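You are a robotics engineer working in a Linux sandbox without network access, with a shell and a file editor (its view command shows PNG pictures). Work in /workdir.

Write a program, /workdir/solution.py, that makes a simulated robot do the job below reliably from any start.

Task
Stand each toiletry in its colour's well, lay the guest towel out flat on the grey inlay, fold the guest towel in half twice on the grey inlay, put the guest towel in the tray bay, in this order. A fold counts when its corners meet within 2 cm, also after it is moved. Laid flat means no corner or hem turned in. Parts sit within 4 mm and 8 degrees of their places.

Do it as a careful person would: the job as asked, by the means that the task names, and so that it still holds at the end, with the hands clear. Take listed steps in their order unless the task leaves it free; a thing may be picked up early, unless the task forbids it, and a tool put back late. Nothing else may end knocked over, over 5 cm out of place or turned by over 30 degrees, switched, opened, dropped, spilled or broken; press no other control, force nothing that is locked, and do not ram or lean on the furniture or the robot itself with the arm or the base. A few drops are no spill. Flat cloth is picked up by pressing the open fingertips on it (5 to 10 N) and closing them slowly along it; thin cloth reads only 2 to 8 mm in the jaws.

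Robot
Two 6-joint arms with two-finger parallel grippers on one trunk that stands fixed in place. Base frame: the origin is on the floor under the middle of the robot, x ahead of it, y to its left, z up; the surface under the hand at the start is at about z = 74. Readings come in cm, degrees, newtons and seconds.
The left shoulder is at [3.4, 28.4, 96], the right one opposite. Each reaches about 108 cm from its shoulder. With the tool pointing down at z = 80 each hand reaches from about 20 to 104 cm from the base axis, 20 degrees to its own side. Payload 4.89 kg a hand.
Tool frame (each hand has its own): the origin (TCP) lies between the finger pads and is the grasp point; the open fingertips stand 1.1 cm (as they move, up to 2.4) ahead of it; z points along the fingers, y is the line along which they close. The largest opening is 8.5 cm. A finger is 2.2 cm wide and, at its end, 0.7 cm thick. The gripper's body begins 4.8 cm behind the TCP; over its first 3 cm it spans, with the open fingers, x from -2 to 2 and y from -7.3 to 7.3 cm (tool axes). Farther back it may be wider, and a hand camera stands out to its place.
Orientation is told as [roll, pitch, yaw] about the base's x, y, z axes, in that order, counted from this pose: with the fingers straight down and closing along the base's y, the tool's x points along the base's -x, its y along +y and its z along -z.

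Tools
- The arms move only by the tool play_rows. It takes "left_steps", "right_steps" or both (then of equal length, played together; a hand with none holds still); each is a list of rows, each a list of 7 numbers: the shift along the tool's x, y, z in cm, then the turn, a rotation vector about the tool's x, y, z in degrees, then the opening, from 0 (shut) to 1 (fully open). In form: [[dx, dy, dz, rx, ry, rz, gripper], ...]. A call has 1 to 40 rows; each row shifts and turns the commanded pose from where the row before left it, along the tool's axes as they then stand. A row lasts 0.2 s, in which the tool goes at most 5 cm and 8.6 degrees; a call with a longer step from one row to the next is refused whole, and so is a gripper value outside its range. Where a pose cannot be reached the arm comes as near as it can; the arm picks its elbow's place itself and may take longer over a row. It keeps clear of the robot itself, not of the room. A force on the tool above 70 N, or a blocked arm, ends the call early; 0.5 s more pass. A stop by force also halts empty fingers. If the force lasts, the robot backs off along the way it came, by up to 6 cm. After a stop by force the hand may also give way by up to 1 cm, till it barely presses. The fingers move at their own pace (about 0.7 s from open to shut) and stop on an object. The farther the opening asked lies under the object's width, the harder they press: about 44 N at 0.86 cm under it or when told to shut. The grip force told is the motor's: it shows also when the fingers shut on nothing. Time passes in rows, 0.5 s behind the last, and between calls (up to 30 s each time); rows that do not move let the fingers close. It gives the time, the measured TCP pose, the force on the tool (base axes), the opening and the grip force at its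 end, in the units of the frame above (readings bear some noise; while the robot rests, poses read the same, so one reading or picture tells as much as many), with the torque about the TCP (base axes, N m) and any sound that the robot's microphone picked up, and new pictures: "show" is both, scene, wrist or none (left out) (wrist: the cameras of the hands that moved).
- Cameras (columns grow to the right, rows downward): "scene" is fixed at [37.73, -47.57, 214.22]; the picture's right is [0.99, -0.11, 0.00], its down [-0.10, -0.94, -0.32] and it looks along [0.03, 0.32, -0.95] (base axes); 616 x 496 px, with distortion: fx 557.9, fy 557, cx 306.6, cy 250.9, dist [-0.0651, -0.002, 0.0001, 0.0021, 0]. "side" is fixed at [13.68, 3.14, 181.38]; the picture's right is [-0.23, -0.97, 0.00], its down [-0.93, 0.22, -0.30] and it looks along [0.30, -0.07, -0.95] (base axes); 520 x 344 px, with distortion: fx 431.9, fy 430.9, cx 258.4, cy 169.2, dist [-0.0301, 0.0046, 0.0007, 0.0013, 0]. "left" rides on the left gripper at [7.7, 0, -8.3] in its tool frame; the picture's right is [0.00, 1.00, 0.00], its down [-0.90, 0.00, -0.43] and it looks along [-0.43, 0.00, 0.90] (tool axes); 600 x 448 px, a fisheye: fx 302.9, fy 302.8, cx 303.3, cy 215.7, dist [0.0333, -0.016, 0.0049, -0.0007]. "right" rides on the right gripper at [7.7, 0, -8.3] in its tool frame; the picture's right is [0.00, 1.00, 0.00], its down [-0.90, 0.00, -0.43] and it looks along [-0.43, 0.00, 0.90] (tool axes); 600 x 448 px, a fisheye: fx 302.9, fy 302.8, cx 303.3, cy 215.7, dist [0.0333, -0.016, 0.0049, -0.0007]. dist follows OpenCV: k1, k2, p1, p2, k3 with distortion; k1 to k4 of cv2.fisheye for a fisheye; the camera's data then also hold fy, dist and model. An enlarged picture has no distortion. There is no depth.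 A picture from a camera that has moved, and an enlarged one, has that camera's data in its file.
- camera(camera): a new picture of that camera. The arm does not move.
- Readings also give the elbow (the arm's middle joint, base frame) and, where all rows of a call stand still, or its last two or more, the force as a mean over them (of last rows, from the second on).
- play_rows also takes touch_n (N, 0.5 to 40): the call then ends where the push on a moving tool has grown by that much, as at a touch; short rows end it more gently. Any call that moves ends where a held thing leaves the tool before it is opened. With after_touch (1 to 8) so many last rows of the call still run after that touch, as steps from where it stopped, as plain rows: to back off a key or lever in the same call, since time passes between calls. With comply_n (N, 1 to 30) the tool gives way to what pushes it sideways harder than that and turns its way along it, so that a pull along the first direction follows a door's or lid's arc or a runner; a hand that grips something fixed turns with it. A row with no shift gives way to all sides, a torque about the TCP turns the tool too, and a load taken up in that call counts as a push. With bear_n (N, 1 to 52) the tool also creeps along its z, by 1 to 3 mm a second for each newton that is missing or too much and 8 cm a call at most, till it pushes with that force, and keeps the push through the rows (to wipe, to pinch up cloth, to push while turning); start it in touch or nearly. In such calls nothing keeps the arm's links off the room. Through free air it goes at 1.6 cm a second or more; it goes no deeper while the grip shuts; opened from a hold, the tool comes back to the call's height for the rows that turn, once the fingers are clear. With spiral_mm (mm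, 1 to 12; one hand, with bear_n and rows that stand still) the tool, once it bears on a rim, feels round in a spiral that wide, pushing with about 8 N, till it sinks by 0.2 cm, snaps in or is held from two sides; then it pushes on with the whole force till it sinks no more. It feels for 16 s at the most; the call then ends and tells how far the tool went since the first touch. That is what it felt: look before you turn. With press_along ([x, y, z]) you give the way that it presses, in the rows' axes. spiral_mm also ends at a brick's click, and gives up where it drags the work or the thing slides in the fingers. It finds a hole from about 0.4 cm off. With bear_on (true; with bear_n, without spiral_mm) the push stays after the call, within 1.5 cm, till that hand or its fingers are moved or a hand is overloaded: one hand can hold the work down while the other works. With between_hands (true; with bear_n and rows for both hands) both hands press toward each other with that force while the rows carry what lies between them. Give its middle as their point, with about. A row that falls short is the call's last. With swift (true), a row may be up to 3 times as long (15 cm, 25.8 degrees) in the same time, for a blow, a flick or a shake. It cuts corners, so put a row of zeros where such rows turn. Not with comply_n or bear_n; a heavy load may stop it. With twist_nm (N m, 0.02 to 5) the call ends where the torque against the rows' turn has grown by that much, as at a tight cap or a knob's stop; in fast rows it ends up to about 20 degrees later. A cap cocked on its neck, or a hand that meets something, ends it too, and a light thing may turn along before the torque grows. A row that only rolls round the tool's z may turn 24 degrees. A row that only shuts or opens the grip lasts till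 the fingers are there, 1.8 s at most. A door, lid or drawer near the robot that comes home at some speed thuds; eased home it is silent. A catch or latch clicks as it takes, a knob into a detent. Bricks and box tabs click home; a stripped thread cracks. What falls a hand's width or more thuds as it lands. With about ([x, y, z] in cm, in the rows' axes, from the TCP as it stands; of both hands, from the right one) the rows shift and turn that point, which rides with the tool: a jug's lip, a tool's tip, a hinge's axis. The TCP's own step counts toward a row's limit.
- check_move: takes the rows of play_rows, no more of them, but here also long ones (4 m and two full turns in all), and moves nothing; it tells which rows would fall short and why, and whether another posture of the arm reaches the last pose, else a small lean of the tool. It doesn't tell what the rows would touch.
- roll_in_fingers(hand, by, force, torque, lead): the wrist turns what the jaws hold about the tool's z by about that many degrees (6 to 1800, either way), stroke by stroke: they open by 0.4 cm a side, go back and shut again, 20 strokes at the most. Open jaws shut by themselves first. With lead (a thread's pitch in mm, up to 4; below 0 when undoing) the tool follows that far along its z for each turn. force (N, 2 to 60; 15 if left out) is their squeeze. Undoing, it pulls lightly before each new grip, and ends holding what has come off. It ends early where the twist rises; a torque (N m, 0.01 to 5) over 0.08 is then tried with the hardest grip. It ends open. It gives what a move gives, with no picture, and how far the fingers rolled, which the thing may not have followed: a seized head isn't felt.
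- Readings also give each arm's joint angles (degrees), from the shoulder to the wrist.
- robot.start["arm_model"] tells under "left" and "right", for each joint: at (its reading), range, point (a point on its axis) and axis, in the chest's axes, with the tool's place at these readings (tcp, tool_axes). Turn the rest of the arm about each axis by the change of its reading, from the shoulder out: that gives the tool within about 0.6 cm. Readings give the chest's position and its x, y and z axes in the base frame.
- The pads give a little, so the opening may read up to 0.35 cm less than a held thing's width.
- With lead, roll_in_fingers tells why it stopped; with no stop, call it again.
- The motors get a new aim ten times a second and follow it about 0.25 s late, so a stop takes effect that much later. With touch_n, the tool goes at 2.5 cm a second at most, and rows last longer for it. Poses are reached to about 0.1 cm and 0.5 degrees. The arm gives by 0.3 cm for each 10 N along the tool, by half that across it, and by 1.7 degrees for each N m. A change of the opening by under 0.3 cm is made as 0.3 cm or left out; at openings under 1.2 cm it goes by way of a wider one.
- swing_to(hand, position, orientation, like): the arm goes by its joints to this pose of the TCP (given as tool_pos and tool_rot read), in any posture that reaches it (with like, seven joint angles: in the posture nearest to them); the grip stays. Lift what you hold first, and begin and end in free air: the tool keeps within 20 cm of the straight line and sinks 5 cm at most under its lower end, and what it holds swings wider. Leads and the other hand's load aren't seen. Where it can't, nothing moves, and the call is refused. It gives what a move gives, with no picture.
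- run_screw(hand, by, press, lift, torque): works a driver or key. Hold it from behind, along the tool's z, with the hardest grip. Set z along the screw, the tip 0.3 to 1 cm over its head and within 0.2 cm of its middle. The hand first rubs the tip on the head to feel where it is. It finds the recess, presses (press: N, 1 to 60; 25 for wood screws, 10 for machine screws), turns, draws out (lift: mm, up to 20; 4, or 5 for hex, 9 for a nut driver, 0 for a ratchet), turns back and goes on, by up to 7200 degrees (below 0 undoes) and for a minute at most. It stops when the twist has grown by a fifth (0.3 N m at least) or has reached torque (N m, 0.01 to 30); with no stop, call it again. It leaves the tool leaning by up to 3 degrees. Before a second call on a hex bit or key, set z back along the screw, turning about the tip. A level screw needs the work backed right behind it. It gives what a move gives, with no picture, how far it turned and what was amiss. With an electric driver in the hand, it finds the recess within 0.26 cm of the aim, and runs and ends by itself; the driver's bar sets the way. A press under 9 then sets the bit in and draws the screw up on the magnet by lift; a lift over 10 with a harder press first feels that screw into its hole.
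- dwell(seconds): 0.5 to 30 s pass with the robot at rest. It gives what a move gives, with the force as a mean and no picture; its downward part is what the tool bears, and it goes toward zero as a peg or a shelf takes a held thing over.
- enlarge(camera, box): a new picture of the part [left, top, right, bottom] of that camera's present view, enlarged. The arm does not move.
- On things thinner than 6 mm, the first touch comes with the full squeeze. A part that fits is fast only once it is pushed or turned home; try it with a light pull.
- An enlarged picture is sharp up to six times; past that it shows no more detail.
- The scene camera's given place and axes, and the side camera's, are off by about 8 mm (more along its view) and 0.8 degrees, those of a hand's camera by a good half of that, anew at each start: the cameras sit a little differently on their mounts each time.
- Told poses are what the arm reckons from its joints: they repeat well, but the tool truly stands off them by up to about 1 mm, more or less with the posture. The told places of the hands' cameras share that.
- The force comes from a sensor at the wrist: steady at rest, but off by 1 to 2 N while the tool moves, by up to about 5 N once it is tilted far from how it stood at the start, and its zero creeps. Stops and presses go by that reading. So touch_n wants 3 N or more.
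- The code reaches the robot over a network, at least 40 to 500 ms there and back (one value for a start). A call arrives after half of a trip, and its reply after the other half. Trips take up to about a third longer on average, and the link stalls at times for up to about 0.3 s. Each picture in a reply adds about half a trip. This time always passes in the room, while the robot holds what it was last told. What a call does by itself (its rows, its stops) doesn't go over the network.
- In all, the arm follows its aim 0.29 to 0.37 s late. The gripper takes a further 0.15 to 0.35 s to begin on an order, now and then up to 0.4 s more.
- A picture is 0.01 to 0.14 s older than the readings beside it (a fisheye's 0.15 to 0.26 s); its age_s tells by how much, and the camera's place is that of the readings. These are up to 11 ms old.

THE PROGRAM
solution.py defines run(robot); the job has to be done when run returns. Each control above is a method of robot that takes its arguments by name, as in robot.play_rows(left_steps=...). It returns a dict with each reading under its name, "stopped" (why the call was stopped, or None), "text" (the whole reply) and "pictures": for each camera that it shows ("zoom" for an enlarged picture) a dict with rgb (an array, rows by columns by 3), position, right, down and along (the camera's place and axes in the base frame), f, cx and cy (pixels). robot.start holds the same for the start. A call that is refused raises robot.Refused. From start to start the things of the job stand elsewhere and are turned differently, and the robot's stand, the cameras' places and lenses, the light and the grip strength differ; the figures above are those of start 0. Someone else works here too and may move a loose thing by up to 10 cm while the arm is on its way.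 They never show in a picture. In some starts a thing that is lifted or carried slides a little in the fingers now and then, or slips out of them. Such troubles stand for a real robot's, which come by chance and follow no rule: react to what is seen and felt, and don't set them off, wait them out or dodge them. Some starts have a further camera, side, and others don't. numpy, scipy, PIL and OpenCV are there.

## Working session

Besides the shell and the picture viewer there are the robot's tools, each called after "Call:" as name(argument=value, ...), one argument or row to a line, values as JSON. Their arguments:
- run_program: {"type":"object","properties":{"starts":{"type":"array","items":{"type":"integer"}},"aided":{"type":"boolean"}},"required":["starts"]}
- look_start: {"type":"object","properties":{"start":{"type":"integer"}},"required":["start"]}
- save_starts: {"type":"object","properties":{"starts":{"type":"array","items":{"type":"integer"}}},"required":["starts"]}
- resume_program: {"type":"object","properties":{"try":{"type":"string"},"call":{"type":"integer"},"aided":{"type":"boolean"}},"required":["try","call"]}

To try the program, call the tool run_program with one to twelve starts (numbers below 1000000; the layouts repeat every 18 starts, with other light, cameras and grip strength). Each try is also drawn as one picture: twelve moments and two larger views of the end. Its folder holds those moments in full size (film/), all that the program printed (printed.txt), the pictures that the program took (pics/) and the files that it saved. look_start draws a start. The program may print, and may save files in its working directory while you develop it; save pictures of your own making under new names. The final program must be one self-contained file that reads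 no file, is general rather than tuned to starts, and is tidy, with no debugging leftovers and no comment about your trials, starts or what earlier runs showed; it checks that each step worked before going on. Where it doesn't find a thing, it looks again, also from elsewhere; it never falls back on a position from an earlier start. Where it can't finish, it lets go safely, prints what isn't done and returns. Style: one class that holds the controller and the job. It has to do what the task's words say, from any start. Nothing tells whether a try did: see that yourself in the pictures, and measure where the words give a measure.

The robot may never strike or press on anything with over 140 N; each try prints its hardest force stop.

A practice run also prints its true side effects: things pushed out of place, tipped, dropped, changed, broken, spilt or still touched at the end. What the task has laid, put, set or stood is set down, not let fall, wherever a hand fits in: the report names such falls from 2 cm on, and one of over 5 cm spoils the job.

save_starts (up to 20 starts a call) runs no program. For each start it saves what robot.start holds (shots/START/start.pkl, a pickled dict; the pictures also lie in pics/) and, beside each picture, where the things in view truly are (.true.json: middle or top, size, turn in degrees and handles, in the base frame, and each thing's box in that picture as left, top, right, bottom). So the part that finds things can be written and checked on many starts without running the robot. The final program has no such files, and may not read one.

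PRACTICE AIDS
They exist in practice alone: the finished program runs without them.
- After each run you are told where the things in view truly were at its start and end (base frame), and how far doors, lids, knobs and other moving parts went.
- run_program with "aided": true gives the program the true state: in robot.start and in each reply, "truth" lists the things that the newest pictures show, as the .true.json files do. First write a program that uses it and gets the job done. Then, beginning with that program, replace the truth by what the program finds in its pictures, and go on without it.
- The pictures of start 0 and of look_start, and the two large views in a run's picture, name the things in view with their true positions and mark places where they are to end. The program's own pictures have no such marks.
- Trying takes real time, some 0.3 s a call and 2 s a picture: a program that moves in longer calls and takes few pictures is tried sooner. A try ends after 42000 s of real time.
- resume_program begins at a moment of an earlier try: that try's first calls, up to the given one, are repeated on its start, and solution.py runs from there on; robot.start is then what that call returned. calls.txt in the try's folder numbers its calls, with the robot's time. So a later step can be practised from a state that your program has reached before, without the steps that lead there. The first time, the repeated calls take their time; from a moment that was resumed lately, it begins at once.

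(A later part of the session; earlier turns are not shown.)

Call:
run_program(
  starts=[50,109,110,111,112,113,114,115,116,117],
)

```text
start 50: the program ran to its end; ended at 835 s after 375 calls; force stops 0; side effects: none; picture: runs/046_start50/film.png
truly, at the start (base frame, cm): bath oil flask middle [41.2, 34.3, 78.7], turned 163.0 degrees; mouthwash flask middle [70.8, 19.2, 75.6], turned 7.0 degrees; hand cream flask middle [47.6, 34.4, 78.3], turned -76.0 degrees; bath salts jar middle [58.1, 34.9, 77.7], turned 0.0 degrees; sun lotion flask middle [54.1, 27.2, 78.5], turned -11.0 degrees; lip balm pot middle [43.2, 27.1, 77.3], turned 103.0 degrees; guest towel middle [57.4, 9.4, 76.3], its own corners [[53.4, 8.6, 74.3], [66.7, 2.4, 74.3], [66.3, 13.2, 74.3], [41.6, 8.6, 74.3]], 27% lying open; grey inlay top [56.0, -1.0, 74.0], turned -90.0 degrees; tray bay top [55.0, -38.1, 74.6], turned -90.0 degrees; work board middle [55.3, 31.8, 74.4], turned -92.0 degrees; bath tray middle [55.0, -41.5, 75.1], turned -90.0 degrees
truly, at the end (base frame, cm): bath oil flask middle [67.3, -49.9, 78.4], turned 27.0 degrees; mouthwash flask middle [62.2, -49.9, 78.1], turned -78.0 degrees; hand cream flask middle [57.5, -50.0, 78.0], turned 164.0 degrees; bath salts jar middle [52.5, -50.0, 77.4], turned -127.0 degrees; sun lotion flask middle [47.7, -50.0, 78.2], turned -85.0 degrees; lip balm pot middle [42.7, -49.9, 77.0], turned -112.0 degrees; guest towel middle [55.3, -38.4, 75.8], its own corners [[66.2, -31.7, 74.9], [65.9, -31.5, 75.4], [66.2, -31.4, 76.0], [65.6, -32.7, 77.4]], 25% lying open; grey inlay top [56.0, -1.0, 74.0], turned -90.0 degrees; tray bay top [55.0, -38.1, 74.6], turned -90.0 degrees; work board middle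 [55.3, 31.8, 74.4], turned -92.0 degrees; bath tray middle [55.0, -41.5, 75.1], turned -90.0 degrees; letter box lock of flat 7 middle [56.2, -66.0, 99.0], turned to 0.0 degrees (shut 0.0, open 90.0); letter box door of flat 8 middle [39.2, -64.6, 100.7], turned to 0.0 degrees (shut 0.0, open 88.0); letter box door of flat 7 middle [66.2, -64.6, 100.7], turned to 0.0 degrees (shut 0.0, open 88.0); letter flap of flat 7 middle [66.2, -64.6, 104.0], turned to -0.0 degrees (shut 0.0, open 80.0); letter box door of flat 6 middle [39.2, -64.6, 113.2], turned to 0.0 degrees (shut 0.0, open 88.0)
truly, parts that move: letter box door of flat 8 turns from 0 (shut) to 88 (open) degrees: 0 at the start, 0 to 0 on the way, 0 at the end; letter box door of flat 6 turns from 0 (shut) to 88 (open) degrees: 0 at the start, 0 to 0 on the way, 0 at the end; letter box door of flat 7 turns from 0 (shut) to 88 (open) degrees: 0 at the start, 0 to 0 on the way, 0 at the end; letter box lock of flat 7 turns from 0 (shut) to 90 (open) degrees: 0 at the start, 0 to 0 on the way, 0 at the end; letter flap of flat 7 turns from 0 (shut) to 80 (open) degrees: -0 at the start, -0 to -0 on the way, -0 at the end
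([], 'gap 1.3') fails 1 real 1812

start 109: the program ran to its end; ended at 2199 s after 933 calls; force stops 0; side effects: none; picture: runs/046_start109/film.png
truly, at the start (base frame, cm): bath oil flask middle [47.9, 33.9, 78.7], turned -41.0 degrees; mouthwash flask middle [67.3, 19.0, 75.6], turned 177.0 degrees; hand cream flask middle [52.9, 21.6, 75.3], turned 0.0 degrees; bath salts jar middle [59.6, 35.8, 77.7], turned 21.0 degrees; sun lotion flask middle [68.3, 34.6, 78.5], turned -67.0 degrees; lip balm pot middle [40.7, 21.4, 75.5], turned 175.0 degrees; guest towel middle [60.8, 4.8, 76.4], its own corners [[56.9, 4.8, 74.3], [69.0, -3.5, 74.3], [69.6, 9.5, 74.3], [45.2, 7.0, 74.3]], 26% lying open; grey inlay top [56.0, -1.0, 74.0], turned -90.0 degrees; tray bay top [55.0, -38.1, 74.6], turned -90.0 degrees; work board middle [54.2, 30.5, 74.4], turned -90.0 degrees; bath tray middle [55.0, -41.5, 75.1], turned -90.0 degrees; letter flap of flat 7 middle [66.2, -64.6, 104.0], turned to -0.0 degrees (shut 0.0, open 80.0); letter box door of flat 7 middle [66.2, -64.6, 100.7], turned to 0.0 degrees (shut 0.0, open 88.0)
truly, at the end (base frame, cm): bath oil flask middle [67.1, -49.9, 78.4], turned -175.0 degrees; mouthwash flask middle [62.2, -49.9, 78.1], turned -105.0 degrees; hand cream flask middle [57.3, -49.9, 78.0], turned 79.0 degrees; bath salts jar middle [52.4, -49.9, 77.4], turned -117.0 degrees; sun lotion flask middle [47.5, -49.9, 78.2], turned -172.0 degrees; lip balm pot middle [42.7, -49.9, 77.0], turned 63.0 degrees; guest towel middle [53.8, 15.8, 76.4], its own corners [[58.1, 3.5, 76.2], [56.7, 2.3, 74.3], [42.4, 23.0, 74.3], [49.8, 29.1, 76.2]], 24% lying open; grey inlay top [56.0, -1.0, 74.0], turned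 -90.0 degrees; tray bay top [54.9, -38.0, 74.6], turned -90.0 degrees; work board middle [54.2, 30.5, 74.4], turned -90.0 degrees; bath tray middle [54.9, -41.4, 75.1], turned -90.0 degrees; letter box door of flat 8 middle [39.2, -64.6, 100.7], turned to 0.0 degrees (shut 0.0, open 88.0); letter box door of flat 6 middle [39.2, -64.6, 113.2], turned to 0.0 degrees (shut 0.0, open 88.0)
truly, parts that move: letter flap of flat 7 turns from 0 (shut) to 80 (open) degrees: -0 at the start, -0 to -0 on the way, -0 at the end; letter box door of flat 7 turns from 0 (shut) to 88 (open) degrees: 0 at the start, 0 to 0 on the way, 0 at the end; letter box door of flat 8 turns from 0 (shut) to 88 (open) degrees: 0 at the start, 0 to 0 on the way, 0 at the end; letter box door of flat 6 turns from 0 (shut) to 88 (open) degrees: 0 at the start, 0 to 0 on the way, 0 at the end; letter box lock of flat 7 turns from 0 (shut) to 90 (open) degrees: 0 at the start, 0 to 0 on the way, 0 at the end
 in see_to_towel
    h.odd = getattr(h, 'odd', 0) + ('corners' not in str(e)); assert h.odd < 2, e; raise
                                                                     ^^^^^^^^^
AssertionError

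None fails 5 real 8250

start 110: the program ran to its end; ended at 2537 s after 1249 calls; force stops 0; side effects: none; picture: runs/046_start110/film.png
truly, at the start (base frame, cm): bath oil flask middle [56.0, 27.8, 78.7], turned -174.0 degrees; mouthwash flask middle [67.4, 32.8, 78.4], turned -118.0 degrees; hand cream flask middle [39.6, 27.2, 78.3], turned -12.0 degrees; bath salts jar middle [56.2, 39.4, 75.8], turned 8.0 degrees; sun lotion flask middle [50.9, 25.7, 78.5], turned 34.0 degrees; lip balm pot middle [51.3, 33.1, 77.3], turned 25.0 degrees; guest towel middle [54.6, 2.7, 76.2], its own corners [[50.7, 2.4, 74.3], [63.6, -4.8, 74.3], [65.9, 8.3, 74.3], [38.7, 3.6, 74.3]], 26% lying open; grey inlay top [56.0, -1.0, 74.0], turned -90.0 degrees; tray bay top [55.0, -38.1, 74.6], turned -90.0 degrees; work board middle [53.8, 28.8, 74.4], turned -86.0 degrees; bath tray middle [55.0, -41.5, 75.1], turned -90.0 degrees; letter flap of flat 7 middle [66.2, -64.6, 104.0], turned to -0.0 degrees (shut 0.0, open 80.0); letter box door of flat 7 middle [66.2, -64.6, 100.7], turned to 0.0 degrees (shut 0.0, open 88.0)
truly, at the end (base frame, cm): bath oil flask middle [67.2, -50.0, 78.4], turned 64.0 degrees; mouthwash flask middle [62.3, -49.9, 78.1], turned -56.0 degrees; hand cream flask middle [57.4, -50.0, 78.0], turned -117.0 degrees; bath salts jar middle [52.5, -49.9, 77.4], turned -26.0 degrees; sun lotion flask middle [47.7, -50.0, 78.2], turned -26.0 degrees; lip balm pot middle [42.8, -50.0, 77.0], turned -64.0 degrees; guest towel middle [61.4, -3.9, 75.1], its own corners [[56.6, -10.0, 74.7], [42.5, 9.7, 74.9], [66.3, 19.4, 76.1], [58.6, -23.2, 74.3]], 47% lying open; grey inlay top [56.0, -1.0, 74.0], turned -90.0 degrees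; tray bay top [55.0, -38.0, 74.6], turned -90.0 degrees; work board middle [53.8, 28.7, 74.4], turned -86.0 degrees; bath tray middle [55.0, -41.5, 75.1], turned -90.0 degrees; letter box door of flat 6 middle [39.2, -64.6, 113.2], turned to 0.0 degrees (shut 0.0, open 88.0)
truly, parts that move: letter flap of flat 7 turns from 0 (shut) to 80 (open) degrees: -0 at the start, -0 to -0 on the way, -0 at the end; letter box door of flat 7 turns from 0 (shut) to 88 (open) degrees: 0 at the start, 0 to 0 on the way, 0 at the end; letter box door of flat 6 turns from 0 (shut) to 88 (open) degrees: 0 at the start, 0 to 0 on the way, 0 at the end; letter box lock of flat 7 turns from 0 (shut) to 90 (open) degrees: 0 at the start, 0 to 0 on the way, 0 at the end; letter box door of flat 8 turns from 0 (shut) to 88 (open) degrees: 0 at the start, 0 to 0 on the way, 0 at the end; letter flap of flat 8 turns from 0 (shut) to 80 (open) degrees: -0 at the start, -0 to -0 on the way, -0 at the end
 in see_to_towel
    h.odd = getattr(h, 'odd', 0) + ('corners' not in str(e)); assert h.odd < 2, e; raise
                                                                     ^^^^^^^^^
AssertionError

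None fails 9 real 8438

start 111: the program ran to its end; ended at 1444 s after 665 calls; force stops 0; side effects: none; picture: runs/046_start111/film.png
truly, at the start (base frame, cm): bath oil flask middle [58.7, 24.2, 75.4], turned -177.0 degrees; mouthwash flask middle [71.2, 24.3, 75.6], turned 0.0 degrees; hand cream flask middle [51.2, 34.6, 78.3], turned 51.0 degrees; bath salts jar middle [40.9, 39.1, 75.8], turned 90.0 degrees; sun lotion flask middle [50.0, 30.0, 78.5], turned -163.0 degrees; lip balm pot middle [59.4, 37.9, 77.3], turned -34.0 degrees; guest towel middle [63.6, 3.6, 76.4], its own corners [[59.4, 3.4, 74.3], [71.5, -4.9, 74.3], [73.5, 6.3, 74.3], [47.8, 4.5, 74.3]], 27% lying open; grey inlay top [61.0, 4.0, 74.0], turned -90.0 degrees; tray bay top [60.0, -33.1, 74.6], turned -90.0 degrees; work board middle [60.5, 34.8, 74.4], turned -90.0 degrees; bath tray middle [60.0, -36.5, 75.1], turned -90.0 degrees
truly, at the end (base frame, cm): bath oil flask middle [72.3, -45.1, 78.4], turned -87.0 degrees; mouthwash flask middle [67.4, -45.1, 78.1], turned -83.0 degrees; hand cream flask middle [62.5, -45.0, 78.0], turned -80.0 degrees; bath salts jar middle [57.6, -45.0, 77.4], turned 130.0 degrees; sun lotion flask middle [52.7, -45.1, 78.2], turned 114.0 degrees; lip balm pot middle [47.7, -45.0, 77.0], turned -154.0 degrees; guest towel middle [60.0, -33.3, 75.9], its own corners [[70.5, -26.7, 74.9], [70.3, -25.8, 75.5], [69.9, -25.6, 76.0], [70.3, -26.3, 77.3]], 25% lying open; grey inlay top [61.0, 4.0, 74.0], turned -90.0 degrees; tray bay top [60.0, -33.1, 74.6], turned -90.0 degrees; work board middle [60.5, 34.8, 74.4], turned -90.0 degrees; bath tray middle [60.0, -36.5, 75.1], turned -90.0 degrees; letter box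 lock of flat 7 middle [61.2, -61.0, 99.0], turned to 0.0 degrees (shut 0.0, open 90.0); letter box door of flat 8 middle [44.2, -59.6, 100.7], turned to 0.0 degrees (shut 0.0, open 88.0); letter flap of flat 8 middle [44.2, -59.6, 104.0], turned to -0.0 degrees (shut 0.0, open 80.0); letter box door of flat 7 middle [71.2, -59.6, 100.7], turned to 0.0 degrees (shut 0.0, open 88.0); letter flap of flat 7 middle [71.2, -59.6, 104.0], turned to -0.0 degrees (shut 0.0, open 80.0)
truly, parts that move: letter box lock of flat 7 turns from 0 (shut) to 90 (open) degrees: 0 at the start, 0 to 0 on the way, 0 at the end; letter box door of flat 7 turns from 0 (shut) to 88 (open) degrees: 0 at the start, 0 to 0 on the way, 0 at the end; letter flap of flat 7 turns from 0 (shut) to 80 (open) degrees: -0 at the start, -0 to -0 on the way, -0 at the end; letter box door of flat 8 turns from 0 (shut) to 88 (open) degrees: 0 at the start, 0 to 0 on the way, 0 at the end; letter flap of flat 8 turns from 0 (shut) to 80 (open) degrees: -0 at the start, -0 to -0 on the way, -0 at the end; letter box lock of flat 5 turns from 0 (shut) to 90 (open) degrees: 0 at the start, 0 to 0 on the way, 0 at the end; letter box door of flat 5 turns from 0 (shut) to 88 (open) degrees: 0 at the start, 0 to 0 on the way, 0 at the end; letter box door of flat 6 turns from 0 (shut) to 88 (open) degrees: 0 at the start, 0 to 0 on the way, 0 at the end
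([], 'gap 1.3') fails 6 real 4119

start 112: the program ran to its end; ended at 780 s after 358 calls; force stops 0; side effects: none; picture: runs/046_start112/film.png
truly, at the start (base frame, cm): bath oil flask middle [48.4, 32.6, 78.7], turned 136.0 degrees; mouthwash flask middle [66.8, 18.4, 75.6], turned -2.0 degrees; hand cream flask middle [39.4, 30.8, 78.3], turned -172.0 degrees; bath salts jar middle [51.1, 25.3, 77.7], turned 112.0 degrees; sun lotion flask middle [56.3, 39.3, 75.2], turned -2.0 degrees; lip balm pot middle [44.1, 21.2, 75.5], turned -3.0 degrees; guest towel middle [55.7, 8.8, 76.2], its own corners [[51.8, 8.4, 74.3], [64.9, 1.2, 74.3], [66.8, 14.6, 74.3], [39.9, 9.5, 74.3]], 26% lying open; grey inlay top [56.0, -1.0, 74.0], turned -90.0 degrees; tray bay top [55.0, -38.1, 74.6], turned -90.0 degrees; work board middle [53.6, 29.9, 74.4], turned -93.0 degrees; bath tray middle [55.0, -41.5, 75.1], turned -90.0 degrees
truly, at the end (base frame, cm): bath oil flask middle [67.3, -50.0, 78.4], turned 16.0 degrees; mouthwash flask middle [62.3, -50.0, 78.1], turned -56.0 degrees; hand cream flask middle [57.4, -50.0, 78.0], turned 97.0 degrees; bath salts jar middle [52.5, -50.0, 77.4], turned 23.0 degrees; sun lotion flask middle [47.7, -50.1, 78.2], turned 87.0 degrees; lip balm pot middle [42.7, -50.1, 77.0], turned -41.0 degrees; guest towel middle [55.2, -38.1, 75.8], its own corners [[65.3, -31.5, 76.8], [65.5, -30.2, 76.3], [65.9, -30.6, 75.8], [65.3, -31.1, 75.1]], 26% lying open; grey inlay top [56.0, -1.0, 74.0], turned -90.0 degrees; tray bay top [55.0, -38.1, 74.6], turned -90.0 degrees; work board middle [53.6, 29.9, 74.4], turned -93.0 degrees; bath tray middle [55.0, -41.5, 75.1], turned -90.0 degrees; letter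 box lock of flat 7 middle [56.2, -66.0, 99.0], turned to 0.0 degrees (shut 0.0, open 90.0); letter box door of flat 8 middle [39.2, -64.6, 100.7], turned to 0.0 degrees (shut 0.0, open 88.0); letter box door of flat 7 middle [66.2, -64.6, 100.7], turned to 0.0 degrees (shut 0.0, open 88.0); letter flap of flat 7 middle [66.2, -64.6, 104.0], turned to -0.0 degrees (shut 0.0, open 80.0); letter box door of flat 6 middle [39.2, -64.6, 113.2], turned to 0.0 degrees (shut 0.0, open 88.0)
truly, parts that move: letter box door of flat 8 turns from 0 (shut) to 88 (open) degrees: 0 at the start, 0 to 0 on the way, 0 at the end; letter box door of flat 6 turns from 0 (shut) to 88 (open) degrees: 0 at the start, 0 to 0 on the way, 0 at the end; letter box door of flat 7 turns from 0 (shut) to 88 (open) degrees: 0 at the start, 0 to 0 on the way, 0 at the end; letter box lock of flat 7 turns from 0 (shut) to 90 (open) degrees: 0 at the start, 0 to 0 on the way, 0 at the end; letter flap of flat 7 turns from 0 (shut) to 80 (open) degrees: -0 at the start, -0 to -0 on the way, -0 at the end
([], 'gap 1.4') fails 0 real 1685

start 113: the program ran to its end; ended at 1023 s after 447 calls; force stops 0; side effects: none; picture: runs/046_start113/film.png
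truly, at the start (base frame, cm): bath oil flask middle [36.8, 24.6, 75.4], turned 94.0 degrees; mouthwash flask middle [68.2, 23.3, 78.4], turned -86.0 degrees; hand cream flask middle [63.0, 35.0, 75.3], turned 3.0 degrees; bath salts jar middle [70.2, 29.3, 77.7], turned 92.0 degrees; sun lotion flask middle [58.6, 15.8, 75.2], turned 13.0 degrees; lip balm pot middle [47.5, 29.2, 77.3], turned -16.0 degrees; guest towel middle [61.9, -3.5, 76.2], its own corners [[58.0, -3.9, 74.3], [71.1, -11.1, 74.3], [73.1, 2.1, 74.3], [46.1, -3.0, 74.3]], 26% lying open; grey inlay top [56.0, -6.0, 74.0], turned -90.0 degrees; tray bay top [55.0, -43.1, 74.6], turned -90.0 degrees; work board middle [55.6, 24.9, 74.4], turned -86.0 degrees; bath tray middle [55.0, -46.5, 75.1], turned -90.0 degrees
truly, at the end (base frame, cm): bath oil flask middle [67.3, -55.0, 78.4], turned -49.0 degrees; mouthwash flask middle [62.3, -55.0, 78.1], turned 56.0 degrees; hand cream flask middle [57.5, -55.0, 78.0], turned -26.0 degrees; bath salts jar middle [52.5, -55.1, 77.4], turned -13.0 degrees; sun lotion flask middle [47.7, -55.0, 78.2], turned -3.0 degrees; lip balm pot middle [42.7, -55.0, 77.0], turned -121.0 degrees; guest towel middle [55.2, -42.8, 75.8], its own corners [[65.5, -36.1, 76.7], [65.8, -35.2, 76.1], [66.2, -35.6, 75.4], [65.0, -35.6, 75.0]], 26% lying open; grey inlay top [56.0, -6.0, 74.0], turned -90.0 degrees; tray bay top [55.0, -43.1, 74.6], turned -90.0 degrees; work board middle [55.6, 24.9, 74.4], turned -86.0 degrees; bath tray middle [55.0, -46.5, 75.1], turned -90.0 degrees; letter box lock of flat 7 middle [56.2, -71.0, 99.0], turned to 0.0 degrees (shut 0.0, open 90.0); letter box door of flat 8 middle [39.2, -69.6, 100.7], turned to 0.0 degrees (shut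 0.0, open 88.0); letter flap of flat 8 middle [39.2, -69.6, 104.0], turned to -0.0 degrees (shut 0.0, open 80.0); letter box door of flat 7 middle [66.2, -69.6, 100.7], turned to 0.0 degrees (shut 0.0, open 88.0); letter flap of flat 7 middle [66.2, -69.6, 104.0], turned to -0.0 degrees (shut 0.0, open 80.0)
truly, parts that move: letter box lock of flat 7 turns from 0 (shut) to 90 (open) degrees: 0 at the start, 0 to 0 on the way, 0 at the end; letter box door of flat 7 turns from 0 (shut) to 88 (open) degrees: 0 at the start, 0 to 0 on the way, 0 at the end; letter flap of flat 7 turns from 0 (shut) to 80 (open) degrees: -0 at the start, -0 to -0 on the way, -0 at the end; letter box door of flat 8 turns from 0 (shut) to 88 (open) degrees: 0 at the start, 0 to 0 on the way, 0 at the end; letter flap of flat 8 turns from 0 (shut) to 80 (open) degrees: -0 at the start, -0 to -0 on the way, -0 at the end; letter box lock of flat 5 turns from 0 (shut) to 90 (open) degrees: 0 at the start, 0 to 0 on the way, 0 at the end; letter box door of flat 5 turns from 0 (shut) to 88 (open) degrees: 0 at the start, 0 to 0 on the way, 0 at the end; letter box lock of flat 8 turns from 0 (shut) to 90 (open) degrees: 0 at the start, 0 to 0 on the way, 0 at the end
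([], 'gap 1.3') fails 4 real 1892

start 114: the program ran to its end; ended at 1946 s after 888 calls; force stops 0; side effects: none; picture: runs/046_start114/film.png
truly, at the start (base frame, cm): bath oil flask middle [60.7, 41.7, 78.7], turned -131.0 degrees; mouthwash flask middle [74.7, 35.2, 78.4], turned -53.0 degrees; hand cream flask middle [56.3, 34.9, 78.3], turned 32.0 degrees; bath salts jar middle [67.2, 30.2, 77.7], turned 6.0 degrees; sun lotion flask middle [51.2, 35.8, 78.5], turned -8.0 degrees; lip balm pot middle [47.1, 37.7, 77.3], turned 87.0 degrees; guest towel middle [67.1, 5.2, 76.3], its own corners [[63.0, 4.8, 74.3], [74.7, -4.0, 74.3], [78.5, 9.2, 74.3], [52.8, 7.7, 74.3]], 26% lying open; grey inlay top [61.0, 4.0, 74.0], turned -90.0 degrees; tray bay top [60.0, -33.1, 74.6], turned -90.0 degrees; work board middle [60.3, 36.4, 74.4], turned -107.0 degrees; bath tray middle [60.0, -36.5, 75.1], turned -90.0 degrees; letter box door of flat 8 middle [44.2, -59.6, 100.7], turned to 0.0 degrees (shut 0.0, open 88.0); letter flap of flat 8 middle [44.2, -59.6, 104.0], turned to -0.0 degrees (shut 0.0, open 80.0); letter box door of flat 6 middle [44.2, -59.6, 113.2], turned to 0.0 degrees (shut 0.0, open 88.0)
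truly, at the end (base frame, cm): bath oil flask middle [72.2, -45.3, 78.4], turned 93.0 degrees; mouthwash flask middle [67.2, -45.3, 78.1], turned -128.0 degrees; hand cream flask middle [62.3, -45.3, 78.0], turned -43.0 degrees; bath salts jar middle [57.5, -45.2, 77.4], turned -70.0 degrees; sun lotion flask middle [52.5, -45.1, 78.2], turned -114.0 degrees; lip balm pot middle [47.7, -45.1, 77.0], turned -18.0 degrees; guest towel middle [60.4, -33.1, 75.8], its own corners [[70.6, -26.7, 76.9], [71.1, -25.7, 76.3], [71.4, -26.3, 75.6], [71.0, -26.9, 74.9]], 26% lying open; grey inlay top [61.0, 4.0, 74.0], turned -90.0 degrees; tray bay top [60.0, -33.3, 74.6], turned -91.0 degrees; work board middle [60.4, 36.5, 74.4], turned -107.0 degrees; bath tray middle [60.0, -36.7, 75.1], turned -91.0 degrees; letter box lock of flat 7 middle [61.2, -61.0, 99.0], turned to 0.0 degrees (shut 0.0, open 90.0); letter box door of flat 8 middle [44.2, -59.6, 100.7], turned to 0.0 degrees (shut 0.0, open 88.0); letter flap of flat 8 middle [44.2, -59.6, 104.0], turned to -0.0 degrees (shut 0.0, open 80.0); letter box door of flat 7 middle [71.2, -59.6, 100.7], turned to 0.0 degrees (shut 0.0, open 88.0); letter flap of flat 7 middle [71.2, -59.6, 104.0], turned to -0.0 degrees (shut 0.0, open 80.0)
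truly, parts that move: letter box door of flat 8 turns from 0 (shut) to 88 (open) degrees: 0 at the start, 0 to 0 on the way, 0 at the end; letter flap of flat 8 turns from 0 (shut) to 80 (open) degrees: -0 at the start, -0 to -0 on the way, -0 at the end; letter box door of flat 6 turns from 0 (shut) to 88 (open) degrees: 0 at the start, 0 to 0 on the way, 0 at the end; letter flap of flat 6 turns from 0 (shut) to 80 (open) degrees: -0 at the start, -0 to -0 on the way, -0 at the end; letter box door of flat 7 turns from 0 (shut) to 88 (open) degrees: 0 at the start, 0 to 0 on the way, 0 at the end; letter box lock of flat 8 turns from 0 (shut) to 90 (open) degrees: 0 at the start, 0 to 0 on the way, 0 at the end; letter box lock of flat 7 turns from 0 (shut) to 90 (open) degrees: 0 at the start, 0 to 0 on the way, 0 at the end; letter box lock of flat 6 turns from 0 (shut) to 90 (open) degrees: 0 at the start, 0 to 0 on the way, 0 at the end
([], 'gap 1.5') fails 3 real 6208

start 115: the program ran to its end; ended at 1002 s after 405 calls; force stops 0; side effects: none; picture: runs/046_start115/film.png
truly, at the start (base frame, cm): bath oil flask middle [58.3, 28.8, 78.7], turned 75.0 degrees; mouthwash flask middle [70.1, 34.3, 78.4], turned 103.0 degrees; hand cream flask middle [37.8, 25.7, 75.3], turned 96.0 degrees; bath salts jar middle [70.5, 25.0, 77.7], turned -80.0 degrees; sun lotion flask middle [61.1, 23.5, 78.5], turned -70.0 degrees; lip balm pot middle [45.0, 35.0, 75.5], turned -174.0 degrees; guest towel middle [61.9, 4.5, 76.3], its own corners [[57.8, 4.7, 74.3], [69.3, -4.7, 74.3], [73.8, 8.1, 74.3], [46.2, 7.2, 74.3]], 26% lying open; grey inlay top [56.0, -1.0, 74.0], turned -90.0 degrees; tray bay top [55.0, -38.1, 74.6],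 turned -90.0 degrees; work board middle [56.1, 28.0, 74.4], turned -84.0 degrees; bath tray middle [55.0, -41.5, 75.1], turned -90.0 degrees; letter box door of flat 7 middle [66.2, -64.6, 100.7], turned to 0.0 degrees (shut 0.0, open 88.0); letter flap of flat 7 middle [66.2, -64.6, 104.0], turned to -0.0 degrees (shut 0.0, open 80.0); letter box door of flat 5 middle [66.2, -64.6, 113.2], turned to 0.0 degrees (shut 0.0, open 88.0); letter box lock of flat 7 middle [56.2, -66.0, 99.0], turned to 0.0 degrees (shut 0.0, open 90.0); letter flap of flat 5 middle [66.2, -64.6, 116.5], turned to -0.0 degrees (shut 0.0, open 80.0)
truly, at the end (base frame, cm): bath oil flask middle [67.2, -49.8, 78.4], turned -4.0 degrees; mouthwash flask middle [62.2, -49.9, 78.1], turned -17.0 degrees; hand cream flask middle [57.4, -50.0, 78.0], turned 4.0 degrees; bath salts jar middle [52.5, -49.8, 77.4], turned -169.0 degrees; sun lotion flask middle [47.6, -50.0, 78.2], turned -144.0 degrees; lip balm pot middle [42.7, -49.9, 77.0], turned -124.0 degrees; guest towel middle [55.0, -38.2, 75.8], its own corners [[65.0, -31.4, 76.7], [65.3, -30.3, 76.1], [65.8, -30.9, 75.5], [65.4, -31.5, 74.9]], 25% lying open; grey inlay top [56.0, -1.0, 74.0], turned -90.0 degrees; tray bay top [54.9, -38.0, 74.6], turned -90.0 degrees; work board middle [56.1, 28.0, 74.4], turned -84.0 degrees; bath tray middle [55.0, -41.4, 75.1], turned -90.0 degrees; letter box lock of flat 7 middle [56.2, -66.0, 99.0], turned to 0.0 degrees (shut 0.0, open 90.0); letter box door of flat 8 middle [39.2, -64.6, 100.7], turned to 0.0 degrees (shut 0.0, open 88.0); letter flap of flat 8 middle [39.2, -64.6, 104.0], turned to -0.0 degrees (shut 0.0, open 80.0); letter box door of flat 7 middle [66.2, -64.6, 100.7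], turned to 0.0 degrees (shut 0.0, open 88.0); letter flap of flat 7 middle [66.2, -64.6, 104.0], turned to -0.0 degrees (shut 0.0, open 80.0)
truly, parts that move: letter box door of flat 7 turns from 0 (shut) to 88 (open) degrees: 0 at the start, 0 to 0 on the way, 0 at the end; letter flap of flat 7 turns from 0 (shut) to 80 (open) degrees: -0 at the start, -0 to -0 on the way, -0 at the end; letter box door of flat 5 turns from 0 (shut) to 88 (open) degrees: 0 at the start, 0 to 0 on the way, 0 at the end; letter box lock of flat 7 turns from 0 (shut) to 90 (open) degrees: 0 at the start, 0 to 0 on the way, 0 at the end; letter flap of flat 5 turns from 0 (shut) to 80 (open) degrees: -0 at the start, -0 to -0 on the way, -0 at the end; letter box door of flat 8 turns from 0 (shut) to 88 (open) degrees: 0 at the start, 0 to 0 on the way, 0 at the end; letter flap of flat 8 turns from 0 (shut) to 80 (open) degrees: -0 at the start, -0 to -0 on the way, -0 at the end; letter box lock of flat 5 turns from 0 (shut) to 90 (open) degrees: 0 at the start, 0 to 0 on the way, 0 at the end
([], 'gap 1.3') fails 1 real 1872

start 116: the program ran to its end; ended at 770 s after 367 calls; force stops 0; side effects: none; picture: runs/046_start116/film.png
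truly, at the start (base frame, cm): bath oil flask middle [48.4, 30.8, 78.7], turned -147.0 degrees; mouthwash flask middle [35.2, 22.9, 75.6], turned -64.0 degrees; hand cream flask middle [52.1, 25.6, 78.3], turned 118.0 degrees; bath salts jar middle [69.7, 35.8, 77.7], turned 45.0 degrees; sun lotion flask middle [42.4, 35.7, 78.5], turned -117.0 degrees; lip balm pot middle [57.9, 33.4, 77.3], turned -45.0 degrees; guest towel middle [60.2, 1.9, 76.3], its own corners [[56.2, 1.1, 74.3], [69.5, -5.1, 74.3], [69.2, 5.7, 74.3], [44.4, 1.1, 74.3]], 27% lying open; grey inlay top [56.0, -1.0, 74.0], turned -90.0 degrees; tray bay top [55.0, -38.1, 74.6], turned -90.0 degrees; work board middle [55.0, 30.5, 74.4], turned -90.0 degrees; bath tray middle [55.0, -41.5, 75.1], turned -90.0 degrees; letter box door of flat 8 middle [39.2, -64.6, 100.7], turned to 0.0 degrees (shut 0.0, open 88.0); letter box door of flat 6 middle [39.2, -64.6, 113.2], turned to 0.0 degrees (shut 0.0, open 88.0); letter box door of flat 7 middle [66.2, -64.6, 100.7], turned to 0.0 degrees (shut 0.0, open 88.0); letter flap of flat 7 middle [66.2, -64.6, 104.0], turned to -0.0 degrees (shut 0.0, open 80.0)
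truly, at the end (base frame, cm): bath oil flask middle [67.3, -50.0, 78.4], turned 93.0 degrees; mouthwash flask middle [62.4, -50.0, 78.1], turned -154.0 degrees; hand cream flask middle [57.4, -50.1, 78.0], turned 26.0 degrees; bath salts jar middle [52.6, -50.1, 77.4], turned -89.0 degrees; sun lotion flask middle [47.7, -50.0, 78.2], turned -133.0 degrees; lip balm pot middle [42.7, -50.1, 77.0], turned 120.0 degrees; guest towel middle [55.2, -38.4, 75.9], its own corners [[65.7, -31.2, 74.9], [65.1, -30.9, 75.4], [65.2, -30.6, 76.0], [65.0, -31.9, 77.6]], 24% lying open; grey inlay top [56.0, -1.0, 74.0], turned -90.0 degrees; tray bay top [55.0, -38.1, 74.6], turned -90.0 degrees; work board middle [55.0, 30.5, 74.4], turned -90.0 degrees; bath tray middle [55.0, -41.5, 75.1], turned -90.0 degrees; letter box door of flat 8 middle [39.2, -64.6, 100.7], turned to 0.0 degrees (shut 0.0, open 88.0); letter box door of flat 7 middle [66.2, -64.6, 100.7], turned to 0.0 degrees (shut 0.0, open 88.0); letter flap of flat 7 middle [66.2, -64.6, 104.0], turned to -0.0 degrees (shut 0.0, open 80.0); letter box door of flat 6 middle [39.2, -64.6, 113.2], turned to 0.0 degrees (shut 0.0, open 88.0)
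truly, parts that move: letter box door of flat 8 turns from 0 (shut) to 88 (open) degrees: 0 at the start, 0 to 0 on the way, 0 at the end; letter box door of flat 6 turns from 0 (shut) to 88 (open) degrees: 0 at the start, 0 to 0 on the way, 0 at the end; letter box door of flat 7 turns from 0 (shut) to 88 (open) degrees: 0 at the start, 0 to 0 on the way, 0 at the end; letter flap of flat 7 turns from 0 (shut) to 80 (open) degrees: -0 at the start, -0 to -0 on the way, -0 at the end; letter box lock of flat 7 turns from 0 (shut) to 90 (open) degrees: 0 at the start, 0 to 0 on the way, 0 at the end
([], 'gap 1.4') fails 0 real 1706

start 117: the program ran to its end; ended at 1558 s after 698 calls; force stops 0; side effects: none; picture: runs/046_start117/film.png
truly, at the start (base frame, cm): bath oil flask middle [53.2, 35.2, 78.7], turned -39.0 degrees; mouthwash flask middle [45.3, 32.6, 78.4], turned 102.0 degrees; hand cream flask middle [60.8, 34.1, 78.3], turned -69.0 degrees; bath salts jar middle [60.3, 19.1, 75.8], turned -5.0 degrees; sun lotion flask middle [41.4, 27.0, 78.5], turned -125.0 degrees; lip balm pot middle [49.9, 25.7, 77.3], turned -22.0 degrees; guest towel middle [58.4, -3.2, 76.3], its own corners [[54.3, -3.3, 74.4], [66.2, -12.3, 74.3], [69.7, 1.4, 74.3], [42.6, -1.8, 74.3]], 26% lying open; grey inlay top [56.0, -1.0, 74.0], turned -90.0 degrees; tray bay top [55.0, -38.1, 74.6], turned -90.0 degrees; letter flap of flat 7 middle [66.2, -64.6, 104.0], turned to -0.0 degrees (shut 0.0, open 80.0); letter box door of flat 7 middle [66.2, -64.6, 100.7], turned to 0.0 degrees (shut 0.0, open 88.0); letter box door of flat 5 middle [66.2, -64.6, 113.2], turned to 0.0 degrees (shut 0.0, open 88.0); letter flap of flat 5 middle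 [66.2, -64.6, 116.5], turned to -0.0 degrees (shut 0.0, open 80.0); bath tray middle [55.0, -41.5, 75.1], turned -90.0 degrees; work board middle [53.0, 29.8, 74.4], turned -88.0 degrees; letter box lock of flat 5 middle [56.2, -66.0, 111.5], turned to 0.0 degrees (shut 0.0, open 90.0)
truly, at the end (base frame, cm): bath oil flask middle [67.1, -50.0, 78.4], turned 172.0 degrees; mouthwash flask middle [62.3, -50.0, 78.1], turned 11.0 degrees; hand cream flask middle [57.5, -50.0, 78.0], turned 169.0 degrees; bath salts jar middle [52.5, -50.0, 77.4], turned 11.0 degrees; sun lotion flask middle [47.7, -50.1, 78.2], turned 161.0 degrees; lip balm pot middle [42.7, -50.0, 77.0], turned 144.0 degrees; guest towel middle [54.9, -38.7, 75.9], its own corners [[64.7, -30.7, 75.4], [64.9, -31.2, 74.9], [65.2, -31.3, 77.2], [64.5, -31.3, 76.0]], 25% lying open; grey inlay top [56.0, -1.0, 74.0], turned -90.0 degrees; tray bay top [55.0, -38.1, 74.6], turned -90.0 degrees; work board middle [53.0, 29.8, 74.4], turned -88.0 degrees; bath tray middle [55.0, -41.5, 75.1], turned -90.0 degrees; letter box lock of flat 7 middle [56.2, -66.0, 99.0], turned to 0.0 degrees (shut 0.0, open 90.0); letter box door of flat 8 middle [39.2, -64.6, 100.7], turned to 0.0 degrees (shut 0.0, open 88.0); letter flap of flat 8 middle [39.2, -64.6, 104.0], turned to -0.0 degrees (shut 0.0, open 80.0); letter box door of flat 7 middle [66.2, -64.6, 100.7], turned to 0.0 degrees (shut 0.0, open 88.0); letter flap of flat 7 middle [66.2, -64.6, 104.0], turned to -0.0 degrees (shut 0.0, open 80.0)
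truly, parts that move: letter flap of flat 7 turns from 0 (shut) to 80 (open) degrees: -0 at the start, -0 to -0 on the way, -0 at the end; letter box door of flat 7 turns from 0 (shut) to 88 (open) degrees: 0 at the start, 0 to 0 on the way, 0 at the end; letter box door of flat 5 turns from 0 (shut) to 88 (open) degrees: 0 at the start, 0 to 0 on the way, 0 at the end; letter flap of flat 5 turns from 0 (shut) to 80 (open) degrees: -0 at the start, -0 to -0 on the way, -0 at the end; letter box lock of flat 5 turns from 0 (shut) to 90 (open) degrees: 0 at the start, 0 to 0 on the way, 0 at the end; letter box lock of flat 7 turns from 0 (shut) to 90 (open) degrees: 0 at the start, 0 to 0 on the way, 0 at the end; letter box door of flat 8 turns from 0 (shut) to 88 (open) degrees: 0 at the start, 0 to 0 on the way, 0 at the end; letter flap of flat 8 turns from 0 (shut) to 80 (open) degrees: -0 at the start, -0 to -0 on the way, -0 at the end
([], 'gap 1.1') fails 6 real 4721
```

```bash
cd /workdir; ls; ls dev; ls runs | tail -30; wc -l dev/p*.py; for s in 109 110 111 114 117; do echo == $s; grep ^see_to_towel runs/046_start$s/log.txt | cut -c1-200; done
```

```text
dev
pics
runs
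shots
solution.py
start0
view
an.py
an2.py
base0.py
c1.py
c4.py
cal0_left.npy
cal0_right.npy
cam.py
ck.sh
cv.py
e1.py
e7.py
e8.py
e9.py
ed.py
f1_45.npy
fa.py
fb.py
gv.py
lg.sh
lib_g.py
mk.sh
mont.py
off.py
old
old_p3.txt
p0_head.py
p1_find.py
p2_bottles.py
p3_towel.py
show.sh
sm.py
sv.py
t1.py
t2.py
t3.py
t4.py
t5.py
t6.py
t7.py
t8.py
t_board.py
t_cal.py
t_exp.py
t_exp2.py
t_exp3.py
t_f1.py
t_f2.py
t_f3.py
t_fold.py
t_gl.py
t_heaps.py
t_ins.py
t_lay.py
t_moved.py
t_n.py
t_reach.py
t_roll.py
t_seat.py
t_top.py
t_top2.py
truth.py
tv.py
vv.py
w_a.py
w_b.py
w_c.py
w_collect.py
w_d.py
w_dev.py
w_e.py
w_f.py
w_g.py
w_h.py
w_i.py
w_k.py
w_p.py
w_u.py
w_v.py
w_x.py
zc.py
zr.py
044_start44
044_start45
044_start46
044_start47
044_start48
044_start49
044_start50
044_start51
045_start100
045_start101
045_start102
045_start103
045_start104
045_start105
045_start106
045_start107
045_start108
045_start43
045_start50
045_start51
046_start109
046_start110
046_start111
046_start112
046_start113
046_start114
046_start115
046_start116
046_start117
046_start50
  505 dev/p0_head.py
  248 dev/p1_find.py
  346 dev/p2_bottles.py
  505 dev/p3_towel.py
 1604 total
== 109
see_to_towel: the corners do not meet after the first fold
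see_to_towel: the towel does not lie square on the inlay
see_to_towel: the corners have parted on the way to the bay
see_to_towel: the corners do not meet after the second fold
== 110
see_to_towel: the corners do not meet after the second fold
see_to_towel: the corners have parted on the way to the bay
see_to_towel: the towel does not come to lie flat
== 111
see_to_towel: the corners do not meet after the second fold
== 114
see_to_towel: the corners do not meet after the first fold
see_to_towel: the corners do not meet after the second fold
== 117
see_to_towel: the corners do not meet after the first fold
```

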